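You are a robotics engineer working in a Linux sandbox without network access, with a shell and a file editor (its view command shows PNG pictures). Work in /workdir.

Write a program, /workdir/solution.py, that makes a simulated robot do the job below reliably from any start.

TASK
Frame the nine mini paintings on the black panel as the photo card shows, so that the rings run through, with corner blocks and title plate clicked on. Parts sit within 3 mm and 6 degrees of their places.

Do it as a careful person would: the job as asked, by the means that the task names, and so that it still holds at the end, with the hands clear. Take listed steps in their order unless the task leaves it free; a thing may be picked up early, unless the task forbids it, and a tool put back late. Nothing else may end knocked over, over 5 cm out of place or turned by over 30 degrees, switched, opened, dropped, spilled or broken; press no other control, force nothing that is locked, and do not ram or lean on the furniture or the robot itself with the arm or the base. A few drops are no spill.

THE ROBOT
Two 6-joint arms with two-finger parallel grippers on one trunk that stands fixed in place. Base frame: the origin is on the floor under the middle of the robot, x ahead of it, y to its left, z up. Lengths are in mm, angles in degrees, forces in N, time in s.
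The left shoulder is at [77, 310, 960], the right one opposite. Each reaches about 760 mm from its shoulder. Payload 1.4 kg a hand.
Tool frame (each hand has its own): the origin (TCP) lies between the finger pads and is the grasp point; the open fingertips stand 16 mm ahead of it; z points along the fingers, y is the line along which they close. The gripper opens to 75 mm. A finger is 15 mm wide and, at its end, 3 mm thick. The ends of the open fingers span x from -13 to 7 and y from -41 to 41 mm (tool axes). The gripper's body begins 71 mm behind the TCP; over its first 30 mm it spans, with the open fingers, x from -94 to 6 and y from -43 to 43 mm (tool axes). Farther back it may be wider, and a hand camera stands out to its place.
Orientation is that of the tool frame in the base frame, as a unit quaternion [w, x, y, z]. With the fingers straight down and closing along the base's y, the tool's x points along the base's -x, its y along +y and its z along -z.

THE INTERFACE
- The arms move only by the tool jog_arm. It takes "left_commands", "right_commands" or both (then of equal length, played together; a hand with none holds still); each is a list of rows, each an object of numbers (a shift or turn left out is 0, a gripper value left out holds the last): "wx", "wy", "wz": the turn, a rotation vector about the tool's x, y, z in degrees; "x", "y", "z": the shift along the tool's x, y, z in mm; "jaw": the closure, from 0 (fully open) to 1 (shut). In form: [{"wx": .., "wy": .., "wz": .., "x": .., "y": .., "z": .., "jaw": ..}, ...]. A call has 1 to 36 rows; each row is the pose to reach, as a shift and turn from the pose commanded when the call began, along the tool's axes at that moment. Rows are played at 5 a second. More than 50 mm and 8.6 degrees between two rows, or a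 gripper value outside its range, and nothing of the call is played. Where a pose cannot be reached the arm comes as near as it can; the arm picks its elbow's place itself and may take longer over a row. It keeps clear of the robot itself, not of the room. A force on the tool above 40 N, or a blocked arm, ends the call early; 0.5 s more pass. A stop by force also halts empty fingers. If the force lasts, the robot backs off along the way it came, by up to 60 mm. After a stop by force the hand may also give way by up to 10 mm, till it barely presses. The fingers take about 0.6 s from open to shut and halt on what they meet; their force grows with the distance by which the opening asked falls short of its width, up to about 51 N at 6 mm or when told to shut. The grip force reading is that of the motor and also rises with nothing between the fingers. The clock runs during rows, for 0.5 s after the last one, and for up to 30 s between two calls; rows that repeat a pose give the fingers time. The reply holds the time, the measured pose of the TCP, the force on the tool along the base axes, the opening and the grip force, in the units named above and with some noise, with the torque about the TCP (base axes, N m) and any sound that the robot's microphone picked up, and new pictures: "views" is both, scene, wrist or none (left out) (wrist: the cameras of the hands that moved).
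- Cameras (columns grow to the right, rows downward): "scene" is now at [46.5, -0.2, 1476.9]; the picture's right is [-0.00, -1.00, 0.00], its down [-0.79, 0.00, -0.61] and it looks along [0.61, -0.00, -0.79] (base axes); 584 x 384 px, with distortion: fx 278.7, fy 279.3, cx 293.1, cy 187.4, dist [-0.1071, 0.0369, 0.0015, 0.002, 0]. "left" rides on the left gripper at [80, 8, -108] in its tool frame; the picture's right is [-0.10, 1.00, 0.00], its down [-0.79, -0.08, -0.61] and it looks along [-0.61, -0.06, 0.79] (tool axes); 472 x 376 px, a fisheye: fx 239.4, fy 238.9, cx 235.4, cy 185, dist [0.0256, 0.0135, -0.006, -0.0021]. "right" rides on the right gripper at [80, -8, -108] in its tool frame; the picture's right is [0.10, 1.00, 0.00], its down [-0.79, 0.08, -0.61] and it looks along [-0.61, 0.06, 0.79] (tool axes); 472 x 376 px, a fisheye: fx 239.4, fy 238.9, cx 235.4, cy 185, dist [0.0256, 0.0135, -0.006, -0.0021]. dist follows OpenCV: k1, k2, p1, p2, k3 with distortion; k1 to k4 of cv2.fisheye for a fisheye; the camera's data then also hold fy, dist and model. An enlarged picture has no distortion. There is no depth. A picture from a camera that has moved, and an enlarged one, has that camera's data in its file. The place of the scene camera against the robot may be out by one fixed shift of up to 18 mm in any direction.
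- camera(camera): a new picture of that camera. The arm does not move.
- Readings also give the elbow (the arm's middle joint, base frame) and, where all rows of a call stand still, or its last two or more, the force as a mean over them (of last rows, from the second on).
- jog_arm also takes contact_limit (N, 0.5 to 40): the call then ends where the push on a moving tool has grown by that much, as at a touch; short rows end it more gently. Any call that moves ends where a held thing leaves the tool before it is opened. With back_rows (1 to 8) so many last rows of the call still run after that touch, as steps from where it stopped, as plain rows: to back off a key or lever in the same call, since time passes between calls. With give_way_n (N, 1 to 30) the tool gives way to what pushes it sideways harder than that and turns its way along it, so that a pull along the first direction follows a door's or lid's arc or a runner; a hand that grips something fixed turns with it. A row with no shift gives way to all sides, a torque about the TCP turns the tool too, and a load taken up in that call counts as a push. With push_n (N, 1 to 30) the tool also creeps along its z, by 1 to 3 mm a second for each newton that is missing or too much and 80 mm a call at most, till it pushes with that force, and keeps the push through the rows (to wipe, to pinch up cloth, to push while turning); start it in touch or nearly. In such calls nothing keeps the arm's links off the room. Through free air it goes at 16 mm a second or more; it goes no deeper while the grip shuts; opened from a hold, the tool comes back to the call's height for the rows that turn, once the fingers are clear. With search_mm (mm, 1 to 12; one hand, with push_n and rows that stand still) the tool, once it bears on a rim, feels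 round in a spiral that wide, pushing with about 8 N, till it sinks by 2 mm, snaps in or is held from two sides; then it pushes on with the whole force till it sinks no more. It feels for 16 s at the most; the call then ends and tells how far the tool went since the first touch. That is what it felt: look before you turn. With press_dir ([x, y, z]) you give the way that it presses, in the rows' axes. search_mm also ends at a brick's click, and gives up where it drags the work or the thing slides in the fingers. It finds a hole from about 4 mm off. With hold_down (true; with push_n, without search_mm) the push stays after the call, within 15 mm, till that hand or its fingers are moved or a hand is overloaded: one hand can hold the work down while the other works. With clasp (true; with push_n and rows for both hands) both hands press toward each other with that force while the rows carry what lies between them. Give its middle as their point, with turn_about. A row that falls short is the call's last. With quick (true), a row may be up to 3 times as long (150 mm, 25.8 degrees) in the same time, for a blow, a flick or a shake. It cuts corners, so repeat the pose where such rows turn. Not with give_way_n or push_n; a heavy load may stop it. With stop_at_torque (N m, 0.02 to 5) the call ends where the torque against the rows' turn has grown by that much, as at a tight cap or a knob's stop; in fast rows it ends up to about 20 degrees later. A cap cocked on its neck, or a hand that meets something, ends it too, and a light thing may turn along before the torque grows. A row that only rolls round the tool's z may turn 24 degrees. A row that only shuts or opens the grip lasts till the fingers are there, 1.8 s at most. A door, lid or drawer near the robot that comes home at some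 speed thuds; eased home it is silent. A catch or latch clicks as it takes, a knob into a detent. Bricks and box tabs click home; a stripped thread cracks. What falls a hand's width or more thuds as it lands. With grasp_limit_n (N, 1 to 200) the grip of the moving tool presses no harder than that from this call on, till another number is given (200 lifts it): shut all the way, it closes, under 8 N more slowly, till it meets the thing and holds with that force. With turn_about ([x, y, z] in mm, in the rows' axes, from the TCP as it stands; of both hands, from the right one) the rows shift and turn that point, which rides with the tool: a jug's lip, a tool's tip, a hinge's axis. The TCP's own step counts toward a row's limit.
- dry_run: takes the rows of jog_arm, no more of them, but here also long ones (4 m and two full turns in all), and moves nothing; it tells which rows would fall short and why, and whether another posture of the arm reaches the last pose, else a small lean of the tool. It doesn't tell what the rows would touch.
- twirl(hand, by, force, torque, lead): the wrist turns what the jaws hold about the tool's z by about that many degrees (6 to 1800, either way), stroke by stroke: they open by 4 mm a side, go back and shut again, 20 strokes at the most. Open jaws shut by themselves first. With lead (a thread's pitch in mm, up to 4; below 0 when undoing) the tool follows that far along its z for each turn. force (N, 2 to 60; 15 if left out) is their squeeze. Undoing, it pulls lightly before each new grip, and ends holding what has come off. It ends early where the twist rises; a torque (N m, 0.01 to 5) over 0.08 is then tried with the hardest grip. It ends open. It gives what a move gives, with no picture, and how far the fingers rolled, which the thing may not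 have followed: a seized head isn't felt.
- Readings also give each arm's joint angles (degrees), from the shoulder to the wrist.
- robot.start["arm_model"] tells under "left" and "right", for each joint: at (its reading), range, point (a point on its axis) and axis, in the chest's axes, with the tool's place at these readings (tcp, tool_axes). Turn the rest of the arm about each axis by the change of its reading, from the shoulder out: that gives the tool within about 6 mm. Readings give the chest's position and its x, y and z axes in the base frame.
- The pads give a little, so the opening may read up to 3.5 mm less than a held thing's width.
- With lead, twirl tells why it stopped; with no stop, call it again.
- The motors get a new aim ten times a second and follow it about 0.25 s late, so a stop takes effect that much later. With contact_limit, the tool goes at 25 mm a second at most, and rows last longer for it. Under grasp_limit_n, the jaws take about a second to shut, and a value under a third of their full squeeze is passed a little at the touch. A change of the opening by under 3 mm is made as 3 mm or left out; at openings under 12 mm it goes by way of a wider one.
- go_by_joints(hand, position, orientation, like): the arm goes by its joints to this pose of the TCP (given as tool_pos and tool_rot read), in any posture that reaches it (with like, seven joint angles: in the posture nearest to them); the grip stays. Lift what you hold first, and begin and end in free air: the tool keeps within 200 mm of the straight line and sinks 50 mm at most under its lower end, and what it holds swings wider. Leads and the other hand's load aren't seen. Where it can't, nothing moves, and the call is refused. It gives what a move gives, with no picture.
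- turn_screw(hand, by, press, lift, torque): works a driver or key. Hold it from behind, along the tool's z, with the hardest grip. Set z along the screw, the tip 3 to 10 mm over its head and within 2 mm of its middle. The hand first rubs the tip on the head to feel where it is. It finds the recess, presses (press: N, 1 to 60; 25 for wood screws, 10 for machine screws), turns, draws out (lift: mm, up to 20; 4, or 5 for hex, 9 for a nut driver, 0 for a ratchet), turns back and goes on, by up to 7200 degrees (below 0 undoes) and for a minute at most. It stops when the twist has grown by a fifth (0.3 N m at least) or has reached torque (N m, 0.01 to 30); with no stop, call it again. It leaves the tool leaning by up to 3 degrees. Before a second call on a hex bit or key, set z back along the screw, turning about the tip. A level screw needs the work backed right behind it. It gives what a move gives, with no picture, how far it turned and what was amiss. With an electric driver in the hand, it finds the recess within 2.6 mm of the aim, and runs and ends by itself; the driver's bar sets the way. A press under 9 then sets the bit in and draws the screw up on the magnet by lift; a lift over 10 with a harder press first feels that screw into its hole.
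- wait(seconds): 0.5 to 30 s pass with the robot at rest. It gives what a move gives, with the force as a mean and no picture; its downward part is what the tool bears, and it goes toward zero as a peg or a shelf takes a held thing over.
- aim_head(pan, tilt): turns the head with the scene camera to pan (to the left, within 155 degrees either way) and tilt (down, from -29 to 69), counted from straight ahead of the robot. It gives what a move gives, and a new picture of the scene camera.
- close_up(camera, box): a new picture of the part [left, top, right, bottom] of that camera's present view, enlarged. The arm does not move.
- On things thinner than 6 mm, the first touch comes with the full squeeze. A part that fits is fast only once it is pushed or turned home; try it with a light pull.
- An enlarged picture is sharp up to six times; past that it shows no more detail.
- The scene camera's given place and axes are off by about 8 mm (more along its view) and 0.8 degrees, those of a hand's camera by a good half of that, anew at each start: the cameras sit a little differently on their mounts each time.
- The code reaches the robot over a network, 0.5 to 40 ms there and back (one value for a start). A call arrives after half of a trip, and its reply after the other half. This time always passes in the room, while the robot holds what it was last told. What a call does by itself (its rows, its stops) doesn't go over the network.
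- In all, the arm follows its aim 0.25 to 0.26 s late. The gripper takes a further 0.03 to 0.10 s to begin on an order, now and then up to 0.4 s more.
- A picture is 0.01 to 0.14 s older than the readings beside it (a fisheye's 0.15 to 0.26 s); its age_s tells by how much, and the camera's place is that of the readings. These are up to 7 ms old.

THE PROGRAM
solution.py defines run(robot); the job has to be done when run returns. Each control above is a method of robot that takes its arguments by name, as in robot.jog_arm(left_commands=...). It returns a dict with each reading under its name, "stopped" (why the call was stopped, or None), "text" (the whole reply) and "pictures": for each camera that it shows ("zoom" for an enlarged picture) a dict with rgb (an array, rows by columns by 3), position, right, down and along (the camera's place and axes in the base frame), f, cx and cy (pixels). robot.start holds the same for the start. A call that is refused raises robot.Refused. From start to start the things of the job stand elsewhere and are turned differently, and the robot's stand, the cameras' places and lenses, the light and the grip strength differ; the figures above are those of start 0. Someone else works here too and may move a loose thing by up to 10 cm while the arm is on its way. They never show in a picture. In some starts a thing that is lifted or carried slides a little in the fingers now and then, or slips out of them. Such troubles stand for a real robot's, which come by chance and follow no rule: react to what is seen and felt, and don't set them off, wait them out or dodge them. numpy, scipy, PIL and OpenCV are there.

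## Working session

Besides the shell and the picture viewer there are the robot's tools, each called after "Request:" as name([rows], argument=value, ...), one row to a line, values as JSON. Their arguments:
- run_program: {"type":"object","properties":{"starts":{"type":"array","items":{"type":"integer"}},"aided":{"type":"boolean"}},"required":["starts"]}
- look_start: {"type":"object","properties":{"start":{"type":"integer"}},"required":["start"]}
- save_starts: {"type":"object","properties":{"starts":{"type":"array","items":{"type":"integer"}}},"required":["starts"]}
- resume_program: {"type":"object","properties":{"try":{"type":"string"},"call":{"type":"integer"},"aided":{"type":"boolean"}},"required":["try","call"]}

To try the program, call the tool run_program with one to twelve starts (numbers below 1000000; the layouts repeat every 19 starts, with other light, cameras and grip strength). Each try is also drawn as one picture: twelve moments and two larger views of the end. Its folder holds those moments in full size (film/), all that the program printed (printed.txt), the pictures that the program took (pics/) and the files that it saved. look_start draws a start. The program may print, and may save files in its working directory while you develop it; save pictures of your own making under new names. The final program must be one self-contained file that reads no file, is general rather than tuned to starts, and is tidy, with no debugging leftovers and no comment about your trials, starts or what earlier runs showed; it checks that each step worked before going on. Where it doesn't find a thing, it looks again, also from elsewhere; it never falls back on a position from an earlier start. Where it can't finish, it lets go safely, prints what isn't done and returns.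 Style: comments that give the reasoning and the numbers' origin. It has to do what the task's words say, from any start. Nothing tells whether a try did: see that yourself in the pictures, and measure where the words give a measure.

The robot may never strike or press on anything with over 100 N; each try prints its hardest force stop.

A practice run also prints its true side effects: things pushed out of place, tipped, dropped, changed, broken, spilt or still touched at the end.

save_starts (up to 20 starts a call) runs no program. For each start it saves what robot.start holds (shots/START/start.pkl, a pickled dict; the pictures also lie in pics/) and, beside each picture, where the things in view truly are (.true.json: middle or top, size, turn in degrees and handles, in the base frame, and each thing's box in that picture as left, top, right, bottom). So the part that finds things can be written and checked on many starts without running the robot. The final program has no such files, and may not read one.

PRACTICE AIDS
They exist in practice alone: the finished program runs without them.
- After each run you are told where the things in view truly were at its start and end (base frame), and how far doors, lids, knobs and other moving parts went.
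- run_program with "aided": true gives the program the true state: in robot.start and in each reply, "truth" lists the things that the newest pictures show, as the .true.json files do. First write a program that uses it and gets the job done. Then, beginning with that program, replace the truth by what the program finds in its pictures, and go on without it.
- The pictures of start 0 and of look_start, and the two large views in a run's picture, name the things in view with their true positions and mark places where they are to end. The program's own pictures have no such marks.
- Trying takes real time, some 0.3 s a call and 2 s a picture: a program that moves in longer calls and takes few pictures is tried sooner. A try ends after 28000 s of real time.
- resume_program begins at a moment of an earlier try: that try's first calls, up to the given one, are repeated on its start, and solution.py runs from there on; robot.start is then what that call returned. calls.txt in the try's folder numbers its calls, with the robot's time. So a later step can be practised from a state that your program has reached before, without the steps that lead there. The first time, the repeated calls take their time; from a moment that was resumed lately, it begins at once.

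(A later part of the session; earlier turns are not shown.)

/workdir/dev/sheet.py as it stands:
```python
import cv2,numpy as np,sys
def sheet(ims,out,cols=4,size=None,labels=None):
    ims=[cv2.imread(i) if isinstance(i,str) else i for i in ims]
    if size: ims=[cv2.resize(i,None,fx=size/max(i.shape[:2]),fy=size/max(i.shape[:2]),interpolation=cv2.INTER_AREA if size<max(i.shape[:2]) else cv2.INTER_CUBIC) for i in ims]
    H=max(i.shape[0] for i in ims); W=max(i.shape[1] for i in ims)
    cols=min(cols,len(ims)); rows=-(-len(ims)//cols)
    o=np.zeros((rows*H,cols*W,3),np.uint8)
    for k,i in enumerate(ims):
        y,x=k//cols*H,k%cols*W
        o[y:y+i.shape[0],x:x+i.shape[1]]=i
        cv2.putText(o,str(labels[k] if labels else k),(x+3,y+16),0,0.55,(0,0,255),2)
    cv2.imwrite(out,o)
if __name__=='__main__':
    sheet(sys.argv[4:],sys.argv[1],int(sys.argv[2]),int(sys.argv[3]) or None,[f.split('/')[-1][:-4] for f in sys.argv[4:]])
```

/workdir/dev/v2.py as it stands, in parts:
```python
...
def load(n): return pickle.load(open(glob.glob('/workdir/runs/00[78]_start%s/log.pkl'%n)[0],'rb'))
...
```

```bash
cd /workdir; cat runs/012_start41/trace.txt | cut -c1-170; python3 - <<'E'
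import pickle
L=pickle.load(open('runs/012_start41/log.pkl','rb'))['log']
for e in L:
    if e['name']=='camera' and e['args']['camera']=='right':
        t=e['reply'].get('truth'); t=t['things'] if isinstance(t,dict) else t
        print([(x['name'],x.get('size')) for x in t if 'paint' not in x['name'] and 'rail' not in x['name']])
E
python3 dev/sheet.py /tmp/s.png 4 360 runs/012_start41/ov/*titl.jpg
```

```text
  11     7   identify changed title plate
  11     7 survey 18 panel [542.3 -61.9 754.9] -89.8 edge [270.3 -61.9 743.3]
  14    16 mount right s0.87 n117/9 [-11.5   1.8  15.6  -0.   -0.    0. ]
  17    20   loc panel s0.77 n750/4 arm [22.6 17.1  5.  -1.6 -0.9  3.6] thing [-0.1 -0.1 -0.   0.  -0.  -0. ]
  20    23   loc panel s0.79 n746/1 arm [ 0.7 -0.6 -0.2 -0.2 -0.2  0.1] thing [-0.1  0.1  0.   0.   0.  -0. ]
  23    27   loc titl s0.81 n164/3 arm [-0.4  0.8 -0.1  0.  -0.1 -0. ] thing [ 0.1 -1.1  0.1 -0.8  3.9  0.2]
  27    32   loc titl s0.72 n175/12 arm [ 0.1  0.8 -1.2  0.8 -0.3  0.1] thing [ 0.6  0.4  0.1 -0.2  0.1 -1.2]
  31    36   loc titl s0.85 n112/3 arm [ 0.7 -1.5  2.1 -0.8  0.1 -0. ] thing [-1.2  0.9 -0.2  0.2 -0.   0.8]
  35    43   loc titl s0.64 n169/12 arm [-0.5  1.  -1.4 -0.2 -0.3 -0. ] thing [ 1.2 -2.2  0.1  0.1  0.1  0.3]
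  39    47   loc titl s0.76 n130/3 arm [ 0.1  0.5  1.7  0.6 -0.1 -0. ] thing [-0.2 -0.2 -0.2 -0.2  0.1 -0.5]
  43    51   loc titl s0.87 n134/3 arm [-0.1  0.2  0.5  0.  -0.   0. ] thing [ 0.2 -0.5 -1.5 -3.3  0.6  0.1]
  47    57   loc titl s0.73 n168/3 arm [ 0.6 -0.5 -0.6 -0.  -0.   0. ] thing [-1.3  1.1 -0.3 -1.7 -1.6  0.2]
  48    57 END real 68
[('backing panel', [256.0, 288.0, 28.0]), ('corner block', [34.0, 34.0, 35.0]), ('corner block', [34.0, 34.0, 35.0])]
[('backing panel', [256.0, 288.0, 28.0]), ('corner block', [34.0, 34.0, 35.0]), ('corner block', [34.0, 34.0, 35.0])]
[('backing panel', [256.0, 288.0, 28.0]), ('corner block', [34.0, 34.0, 35.0]), ('corner block', [34.0, 34.0, 35.0])]
[('backing panel', [256.0, 288.0, 28.0]), ('corner block', [34.0, 34.0, 35.0]), ('corner block', [34.0, 34.0, 35.0])]
[('backing panel', [256.0, 288.0, 28.0]), ('corner block', [34.0, 34.0, 35.0]), ('corner block', [34.0, 34.0, 35.0])]
[('backing panel', [256.0, 288.0, 28.0]), ('corner block', [34.0, 34.0, 35.0]), ('corner block', [34.0, 34.0, 35.0])]
[('backing panel', [256.0, 288.0, 28.0]), ('corner block', [34.0, 34.0, 35.0]), ('corner block', [34.0, 34.0, 35.0])]
```

View /tmp/s.png

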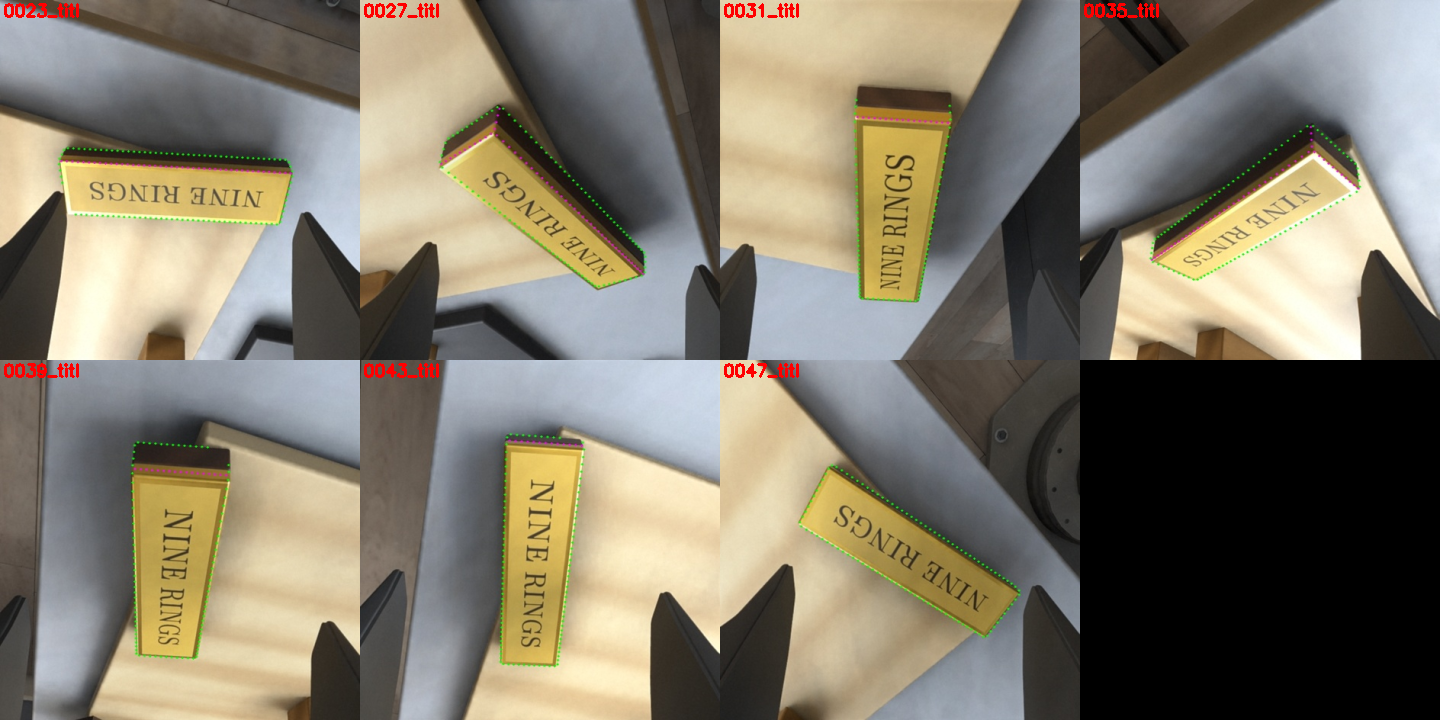

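```bash
cd /workdir && ls && wc -l src/*.py dev/*.py && cat build.sh
```

```text
build.sh
dev
pics
runs
shots
solution.py
src
start0
view
   244 src/10_geometry.py
   151 src/15_models.py
   221 src/20_vision.py
   282 src/30_arm.py
    83 src/40_card.py
   425 src/45_bench.py
   338 src/50_plan.py
    56 src/55_head.py
   407 src/60_hands.py
   157 src/70_job.py
    15 dev/a1.py
    19 dev/a2.py
    70 dev/base.py
    92 dev/dbg.py
    27 dev/dims.py
    47 dev/exp.py
    15 dev/lib.py
    18 dev/m1.py
    35 dev/m2.py
    33 dev/m3.py
    24 dev/m4.py
    37 dev/m5.py
    64 dev/m6.py
    22 dev/m7.py
    27 dev/m8.py
    34 dev/p1.py
    15 dev/p2.py
    34 dev/r1.py
    15 dev/r2.py
    14 dev/sheet.py
    19 dev/sv.py
    14 dev/t1.py
    29 dev/t2.py
    25 dev/t3.py
    10 dev/t4.py
    11 dev/v1.py
    16 dev/v2.py
     7 dev/v3.py
    19 dev/x1.py
    14 dev/x2.py
  3185 total
#!/bin/sh
# ./build.sh      -> final solution.py ; ./build.sh dbg -> with tracing
cd /workdir
python3 - "$@" <<'P'
import glob,sys
s='\n\n'.join(open(f).read().strip('\n')+'\n' for f in sorted(glob.glob('src/*.py')))
if len(sys.argv)>1:
    s+='\n\nimport time,pickle\n'+open('dev/dbg.py').read()
    for f in sys.argv[2:]: s+='\n'+open(f).read()
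open('solution.py','w').write(s)
P
```

```bash
cd /workdir && cat src/10_geometry.py src/15_models.py
```

```text
import contextlib
import functools
import itertools
import math

import cv2
import numpy as np
from scipy.optimize import linear_sum_assignment, linprog
from scipy.spatial.transform import Rotation

# ----------------------------------------------------------------------------
# Rigid motions. Poses are 4 x 4 matrices, lengths mm, angles degrees.
# ----------------------------------------------------------------------------

X_AXIS, Y_AXIS, Z_AXIS = np.eye(3)


def pose(rotation=None, position=(0, 0, 0)):
    result = np.eye(4)
    if rotation is not None:
        result[:3, :3] = rotation
    result[:3, 3] = position
    return result


def inverse(frame):
    back = frame[:3, :3].T
    return pose(back, -back @ frame[:3, 3])


def rotation(vector):
    return cv2.Rodrigues(np.radians(np.asarray(vector, float)))[0]


def rotation_vector(matrix):
    return np.degrees(Rotation.from_matrix(matrix[:3, :3]).as_rotvec())


def shift(x=0.0, y=0.0, z=0.0):
    return pose(None, (x, y, z))


def turn(x=0.0, y=0.0, z=0.0):
    return pose(rotation((x, y, z)))


def turn_about(vector, pivot):
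    matrix = rotation(vector)
    return pose(matrix, pivot - matrix @ pivot)


def transform(frame, points):
    """Points in a frame's axes as points outside it; a stack of frames gives a stack of results."""
    if frame.ndim > 2:
        return points @ np.swapaxes(frame[..., :3, :3], -1, -2) + frame[..., None, :3, 3]
    return np.asarray(points, float) @ frame[:3, :3].T + frame[:3, 3]


def length(vector):
    return float(np.linalg.norm(vector))


def unit(vectors):
    return vectors / np.maximum(np.linalg.norm(vectors, axis=-1, keepdims=True), 1e-9)


def angle_between(a, b):
    return math.degrees(math.acos(np.clip(unit(a) @ unit(b), -1, 1)))


def turn_onto(a, b):
    """Rotation vector of the shortest turn from direction a to direction b."""
    return unit(np.cross(a, b)) * angle_between(a, b)


def apart(a, b):
    """Distance and angle between two poses."""
    cosine = (np.trace(a[:3, :3].T @ b[:3, :3]) - 1) / 2
    return length(a[:3, 3] - b[:3, 3]), math.degrees(math.acos(np.clip(cosine, -1, 1)))


def blend(a, b, share):
    vector = rotation_vector(a[:3, :3].T @ b[:3, :3])
    return pose(a[:3, :3] @ rotation(share * vector), a[:3, 3] + share * (b[:3, 3] - a[:3, 3]))


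def heading(direction):
    return math.degrees(math.atan2(direction[1], direction[0]))


# ----------------------------------------------------------------------------
# Shapes: unions of convex solids. One model serves to find a thing's edges in
# a picture, to tell what hides what, and to keep the hands clear of things.
# ----------------------------------------------------------------------------

def rectangle(x, y, z, centre=(0, 0)):
    return np.array([[centre[0] + sx * x / 2, centre[1] + sy * y / 2, z]
                     for sx, sy in ((-1, -1), (1, -1), (1, 1), (-1, 1))])


def circle(diameter, z, centre=(0, 0), corners=12):
    angles = np.arange(corners) * 2 * np.pi / corners
    # The polygon is drawn to the circle's area, so that it is not seen smaller.
    radius = diameter / 2 / math.sqrt(np.sinc(2 / corners))
    return np.column_stack([centre[0] + radius * np.cos(angles),
                            centre[1] + radius * np.sin(angles), np.full(corners, z)])


class Solid:
    """A convex solid through a stack of like polygons, grown by `rounding`.

    `weight` and `creases` tell how much its outline and its inner edges count in
    a fit; `seams` names the polygons where it only joins another solid.
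    """

    def __init__(self, rings, rounding=0.0, creases=0.5, weight=1.0, seams=()):
        self.rings, self.seams, self.corners = rings, seams, np.vstack(rings)
        self.rounding, self.creases, self.weight = rounding, creases, weight
        n, top = len(rings[0]), len(rings) - 1
        faces = [list(range(n)), list(range(top * n, top * n + n))]
        faces += [[k * n + i, k * n + (i + 1) % n, (k + 1) * n + (i + 1) % n, (k + 1) * n + i]
                  for k in range(top) for i in range(n)]
        self.middle = self.corners.mean(axis=0)
        self.radius = np.linalg.norm(self.corners - self.middle, axis=1).max() + rounding
        planes, sides = [], {}
        for index, face in enumerate(faces):
            points = self.corners[face]
            normal = unit(np.cross(points, np.roll(points, -1, axis=0)).sum(axis=0))
            if normal @ (points[0] - self.middle) < 0:
                normal = -normal
            planes.append([*normal, (points @ normal).max() + rounding])
            for a, b in zip(face, face[1:] + face[:1]):
                sides.setdefault((min(a, b), max(a, b)), []).append(index)
        self.planes = np.array(planes)
        self.edges = np.array([[*ends, *both] for ends, both in sides.items()
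                               if ends[0] // n != ends[1] // n or ends[0] // n not in seams])

    def distance(self, points):
        """Lower bound of the distance to the solid; below zero inside it."""
        return (points @ self.planes[:, :3].T - self.planes[:, 3]).max(axis=1)

    def crossed(self, eye, points, margin):
        """Which lines of sight from the eye to the points run through the solid."""
        ahead = (points - eye) @ self.planes[:, :3].T
        room = self.planes[:, 3] + margin - self.planes[:, :3] @ eye
        share = room / np.where(np.abs(ahead) < 1e-9, 1e-9, ahead)
        enter = np.where(ahead <= -1e-9, share, 0).max(axis=1)
        leave = np.where(ahead > -1e-9, share, 1).min(axis=1)
        return enter < leave

    def moved(self, frame, weight):
        return Solid([transform(frame, ring) for ring in self.rings], self.rounding, self.creases, weight, self.seams)

    def hull(self):
        """Corners of the solid with its rounding."""
        return self.corners + self.rounding * np.sign(self.corners - self.middle)


def block(x, y, bottom, top, centre=(0, 0), rounding=0.0, **style):
    x, y = x - 2 * rounding, y - 2 * rounding
    return Solid([rectangle(x, y, bottom + rounding, centre), rectangle(x, y, top - rounding, centre)],
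                 rounding, **style)


class Shape:
    """`lengthwise` is the weight of the edges along x: lowered, a long thing's ends still count."""

    def __init__(self, *solids, lengthwise=1.0):
        self.solids = solids
        self.corners = np.vstack([s.hull() for s in solids])
        self.middles = np.array([s.middle for s in solids])
        self.radii = np.array([s.radius for s in solids])
        self.ends = np.vstack([s.corners[s.edges[:, :2]] for s in solids])
        self.sides = np.vstack([s.planes[s.edges[:, 2:]] for s in solids])
        self.owners = np.repeat(np.arange(len(solids)), [len(s.edges) for s in solids])
        self.style = np.array([[s.rounding, s.creases, s.weight] for s in solids])[self.owners]
        self.style[np.abs(unit(self.ends[:, 1] - self.ends[:, 0])[:, 0]) > 0.9, 2] *= lengthwise

    def distance(self, points, beyond=30.0):
        """Distance of each point to the shape, cut off at `beyond`."""
        result = np.full(len(points), beyond)
        low, high = points.min(axis=0), points.max(axis=0)
        gaps = np.linalg.norm(self.middles - np.clip(self.middles, low, high), axis=1) - self.radii
        for index in np.flatnonzero(gaps < beyond):
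            result = np.minimum(result, self.solids[index].distance(points))
        return result

    def hides(self, eye, points, margin, owners=None):
        """Which points the shape hides from the eye. No solid hides the points that it owns."""
        result = np.zeros(len(points), bool)
        rays, offsets = unit(points - eye), self.middles - eye
        miss = (offsets ** 2).sum(axis=1) - np.maximum(rays @ offsets.T, 0) ** 2
        near = miss < (self.radii + 2 * abs(margin)) ** 2
        if owners is not None:
            near[np.arange(len(points)), owners] = False
        for index in np.flatnonzero(near.any(axis=0)):
            some = np.flatnonzero(near[:, index])
            result[some] |= self.solids[index].crossed(eye, points[some], margin)
        return result

    def skin(self, spacing):
        """Points along all edges."""
        points = []
        for solid in self.solids:
            for a, b in solid.hull()[solid.edges[:, :2]]:
                points.append(np.linspace(a, b, math.ceil(length(b - a) / spacing) + 1))
        return np.unique(np.vstack(points).round(3), axis=0)

    def edges_seen(self, eye, spacing):
        """Points on the edges that face the eye, `spacing` radians apart.

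        Gives the points, the edges' directions, their weights, whether they
        belong to a solid's outline, and the direction out of that solid.
        """
        middles = self.ends.mean(axis=1)
        sight = unit(eye - middles)
        facing = np.einsum('ijk,ik->ij', self.sides[:, :, :3], sight)
        outline = (facing > 0).sum(axis=1) == 1
        # A crease is only told from the outline while both of its faces are some
        # way from edge-on, and only shows where they meet at a good angle.
        bend = (self.sides[:, 0, :3] * self.sides[:, 1, :3]).sum(axis=1)
        crease = (facing > 0.12).all(axis=1) & (bend < 0.9) & (self.style[:, 1] > 0)
        keep = np.flatnonzero((outline | crease) & (self.style[:, 2] > 0))
        spans = self.ends[keep, 1] - self.ends[keep, 0]
        seen = (np.linalg.norm(np.cross(spans, sight[keep]), axis=1)
                / np.linalg.norm(eye - middles[keep], axis=1))
        counts = np.clip(np.round(seen / spacing), seen > spacing / 5, 80).astype(int)
        which = np.repeat(np.arange(len(keep)), counts)
        shares = (np.arange(len(which)) - np.repeat(np.cumsum(counts) - counts, counts) + 0.5) / counts[which]
        edge = keep[which]
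        points = self.ends[edge, 0] + shares[:, None] * spans[which]
        along = unit(spans[which])
        between = unit(self.sides[edge, :, :3].sum(axis=1))
        across = unit(np.cross(along, eye - points))
        across *= np.sign((across * between).sum(axis=1, keepdims=True) + 1e-9)
        rim = outline[edge]
        points += self.style[edge, :1] * np.where(rim[:, None], across, between)
        weights = self.style[edge, 2] * np.where(rim, 1, self.style[edge, 1])
        free = np.ones(len(points), bool)
        if len(self.solids) > 1:
            free = ~self.hides(eye, points + 0.3 * across + 0.6 * unit(eye - points), 0.0, self.owners[edge])
        return points[free], along[free], weights[free], rim[free], across[free]


# ----------------------------------------------------------------------------
# The kit's dimensions, measured on close-ups. A part's origin is the middle of
# its underside; the panel's is on its face under the middle pad, with x to the
# right and y to the top of the picture as the card shows it.
# ----------------------------------------------------------------------------

PANEL_THICKNESS = 11.6
BOARD_THICKNESS = 9.0
PITCH = 64.0            # between the pads
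PLINTH_TOP = 7.5        # a painting rests here
BOSS_TOP = 16.4
FRAME_LINE = 111.0      # from the middle to the rails and corner blocks
RAIL_PEGS = 60.0
PEG_TOP = 11.6
PLATE_LINE = -145.0
PLATE_PEGS = 25.0
PLATE_PEG_TOP = 7.0
CELLS = [(column, row) for row in (1, 0, -1) for column in (-1, 0, 1)]


def peg(centre, diameter, top):
    return Solid([circle(diameter, 0, centre), circle(diameter, top - 1.2, centre),
                  circle(diameter - 2.4, top, centre)], creases=0)


def panel_shape():
    solids = [block(256, 288, -PANEL_THICKNESS, 0, (0, -16), rounding=0.8)]
    for cell in CELLS:
        centre = np.array(cell) * PITCH
        solids.append(block(41.4, 41.4, 0, PLINTH_TOP, centre))
        solids.append(Solid([rectangle(32.8, 32.8, PLINTH_TOP, centre), rectangle(32.8, 32.8, 14, centre),
                             rectangle(29, 29, BOSS_TOP, centre)], creases=0.3))
    for a, b in itertools.product((-1, 1), repeat=2):
        for x, y in ((FRAME_LINE, FRAME_LINE), (RAIL_PEGS, FRAME_LINE), (FRAME_LINE, RAIL_PEGS)):
            solids.append(peg((a * x, b * y), 7.5, PEG_TOP))
    solids += [peg((a * PLATE_PEGS, PLATE_LINE), 5.5, PLATE_PEG_TOP) for a in (-1, 1)]
    return Shape(*solids)


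PANEL = panel_shape()
BOARD = Shape(block(260, 300, 0, BOARD_THICKNESS))


class Kind:
    """A kind of part.

    `same` is the turn about its upright axis after which it fits its seat again;
    `entry` how high the boss or peg stands over that seat. `lyings` are the other
    ways in which it can lie; `drops` the ways to let go of it and how it then lies.
    """

    def __init__(self, name, shape, seats, same, entry, squeeze, clicks=False, lyings=(), drops=()):
        self.name, self.shape, self.seats, self.same = name, shape, seats, same
        self.entry, self.squeeze, self.clicks = entry, squeeze, clicks
        self.size = np.ptp(shape.corners, axis=0)
        self.middle = np.array([0, 0, self.size[2] / 2])
        self.skin = shape.skin(4.0)
        self.lyings = [turn(x=angle) for angle in (0, *lyings)]
        self.drops = [(turn(x=held), turn(x=rest)) for held, rest in ((0, 0), *drops)]


PAINTING = Kind('painting', Shape(block(50, 50, 0, 16, rounding=1.5, creases=0.4)),
                [shift(PITCH * column, PITCH * row, PLINTH_TOP) for column, row in CELLS],
                same=360, entry=BOSS_TOP - PLINTH_TOP, squeeze=25)
# A rail, 20 wide and 26 high, falls back on its foot from a lean of under atan(20 / 26) = 38 degrees.
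RAIL = Kind('rail', Shape(block(195, 20, 0, 26, rounding=0.8), lengthwise=0.3),
            [turn(z=90 * k) @ shift(y=FRAME_LINE) for k in range(4)],
            same=180, entry=PEG_TOP, squeeze=40, lyings=[90], drops=[(29, 0), (90, 90), (130, 90)])
# On its side a corner block rests on the edges of its cap and of its stem, 8 degrees off level.
CORNER = Kind('corner block', Shape(block(26, 26, 0, 27, seams=(1,)),
                                    block(34, 34, 26.5, 35, rounding=2.0, creases=0.2)),
              [turn(z=90 * k) @ shift(FRAME_LINE, FRAME_LINE) for k in range(4)],
              same=90, entry=PEG_TOP, squeeze=30, clicks=True, lyings=[82, 180], drops=[(82, 82)])
PLATE = Kind('title plate', Shape(block(80, 22, 0, 9.5), lengthwise=0.6), [shift(y=PLATE_LINE)],
             same=360, entry=PLATE_PEG_TOP, squeeze=30, clicks=True)
KINDS = (PAINTING, PLATE, CORNER, RAIL)

HOLES = Shape(*(Solid([circle(9, z, (x, 0)) for z in (-0.1, 0.1)], creases=0) for x in (-RAIL_PEGS, RAIL_PEGS)))
# The points of a part that have to meet the pegs or the boss.
ENTRIES = {PAINTING: rectangle(33, 33, 0), RAIL: np.outer((-RAIL_PEGS, RAIL_PEGS), X_AXIS),
           CORNER: rectangle(20, 20, 0), PLATE: np.outer((-PLATE_PEGS, PLATE_PEGS), X_AXIS)}


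class Part:
    """One part, and what is known of it."""

    def __init__(self, kind, frame, cell=None):
        self.kind, self.shape, self.pose = kind, kind.shape, frame
        self.cell = cell        # a painting's place on the card
        self.grip = None        # the arm and the grasp, while it is held
        self.seat = None        # the seat that it is on
        self.home = False       # a hand's camera has seen it sit right there
        self.clicked = False
        self.looks = 0          # how often a hand has looked at it on its seat

    def middle(self):
        return transform(self.pose, self.kind.middle)

    def __str__(self):
        return self.kind.name if self.cell is None else f'{self.kind.name} {self.cell + 1}'


# ----------------------------------------------------------------------------
# The gripper in its tool frame, from its data sheet and from pictures of it.
# ----------------------------------------------------------------------------

FULL_OPENING = 75.0
FINGER_TIP = 16.0
FINGER_FRONT = 5.5      # the fingers' straight edge, which faces the camera
# Sections of a finger: z, its back edge in x, its thickness.
FINGER = [(-66, -100, 34), (-44, -54, 21), (-28, -37, 14.1), (-12.2, -28, 7.5), (FINGER_TIP, -7.5, 2.9)]


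def slab(x0, x1, y0, y1, z):
    return rectangle(x1 - x0, abs(y1 - y0), z, ((x0 + x1) / 2, (y0 + y1) / 2))


def finger_solids(opening):
    solids = []
    for side in (-1, 1):
        rings = [slab(back, FINGER_FRONT, side * opening / 2, side * (opening / 2 + thick), z)
                 for z, back, thick in FINGER]
        solids += [Solid(rings[0:2], weight=0), Solid(rings[1:3], weight=0),
                   Solid(rings[2:4], creases=0, seams=(0, 1)), Solid(rings[3:5], creases=0, seams=(0,))]
    return solids


def gripper_shape(opening):
    """The fingers and the carriage behind them: what a hand's camera sees of it."""
    return Shape(*finger_solids(opening), block(114, max(opening + 76, 100), -104, -66, (-45, 0), weight=0))


def gripper_points(opening):
    """Points on the gripper, its camera and the wrist, dense at the fingertips."""
    heights, backs, thicks = np.array(FINGER).T
    points = []
    for z in (16, 12, 8, 3, -3, -10, -18, -28, -40, -53, -66):
        back, thick = np.interp(z, heights, backs), np.interp(z, heights, thicks) + 1
        for x in np.linspace(back, FINGER_FRONT + 1, 4 if z > 0 else 6):
            points += [(x, side * (opening / 2 + y), z) for side in (-1, 1) for y in (0, thick)]
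    half = max(opening / 2 + 38, 46)
    points += itertools.product(np.linspace(-102, 10, 6), np.linspace(-half, half, 7), (-68, -100))
    for z, radius in ((-135, 32), (-170, 34), (-205, 45), (-245, 45)):
        points += list(circle(2 * radius, z, (-44.5, 0), 8))
    # The camera is a 28 mm cube behind its lens, leaning by 38 degrees, on a stalk.
    cube = np.array(list(itertools.product((-14, 0, 14), (-22, 0, 22), (-14, 14))))
    points += list(transform(shift(90, 0, -122) @ turn(y=-38), cube))
    points += [(x, 0, -122) for x in (10, 35, 60)]
    return np.array(points, float)
```

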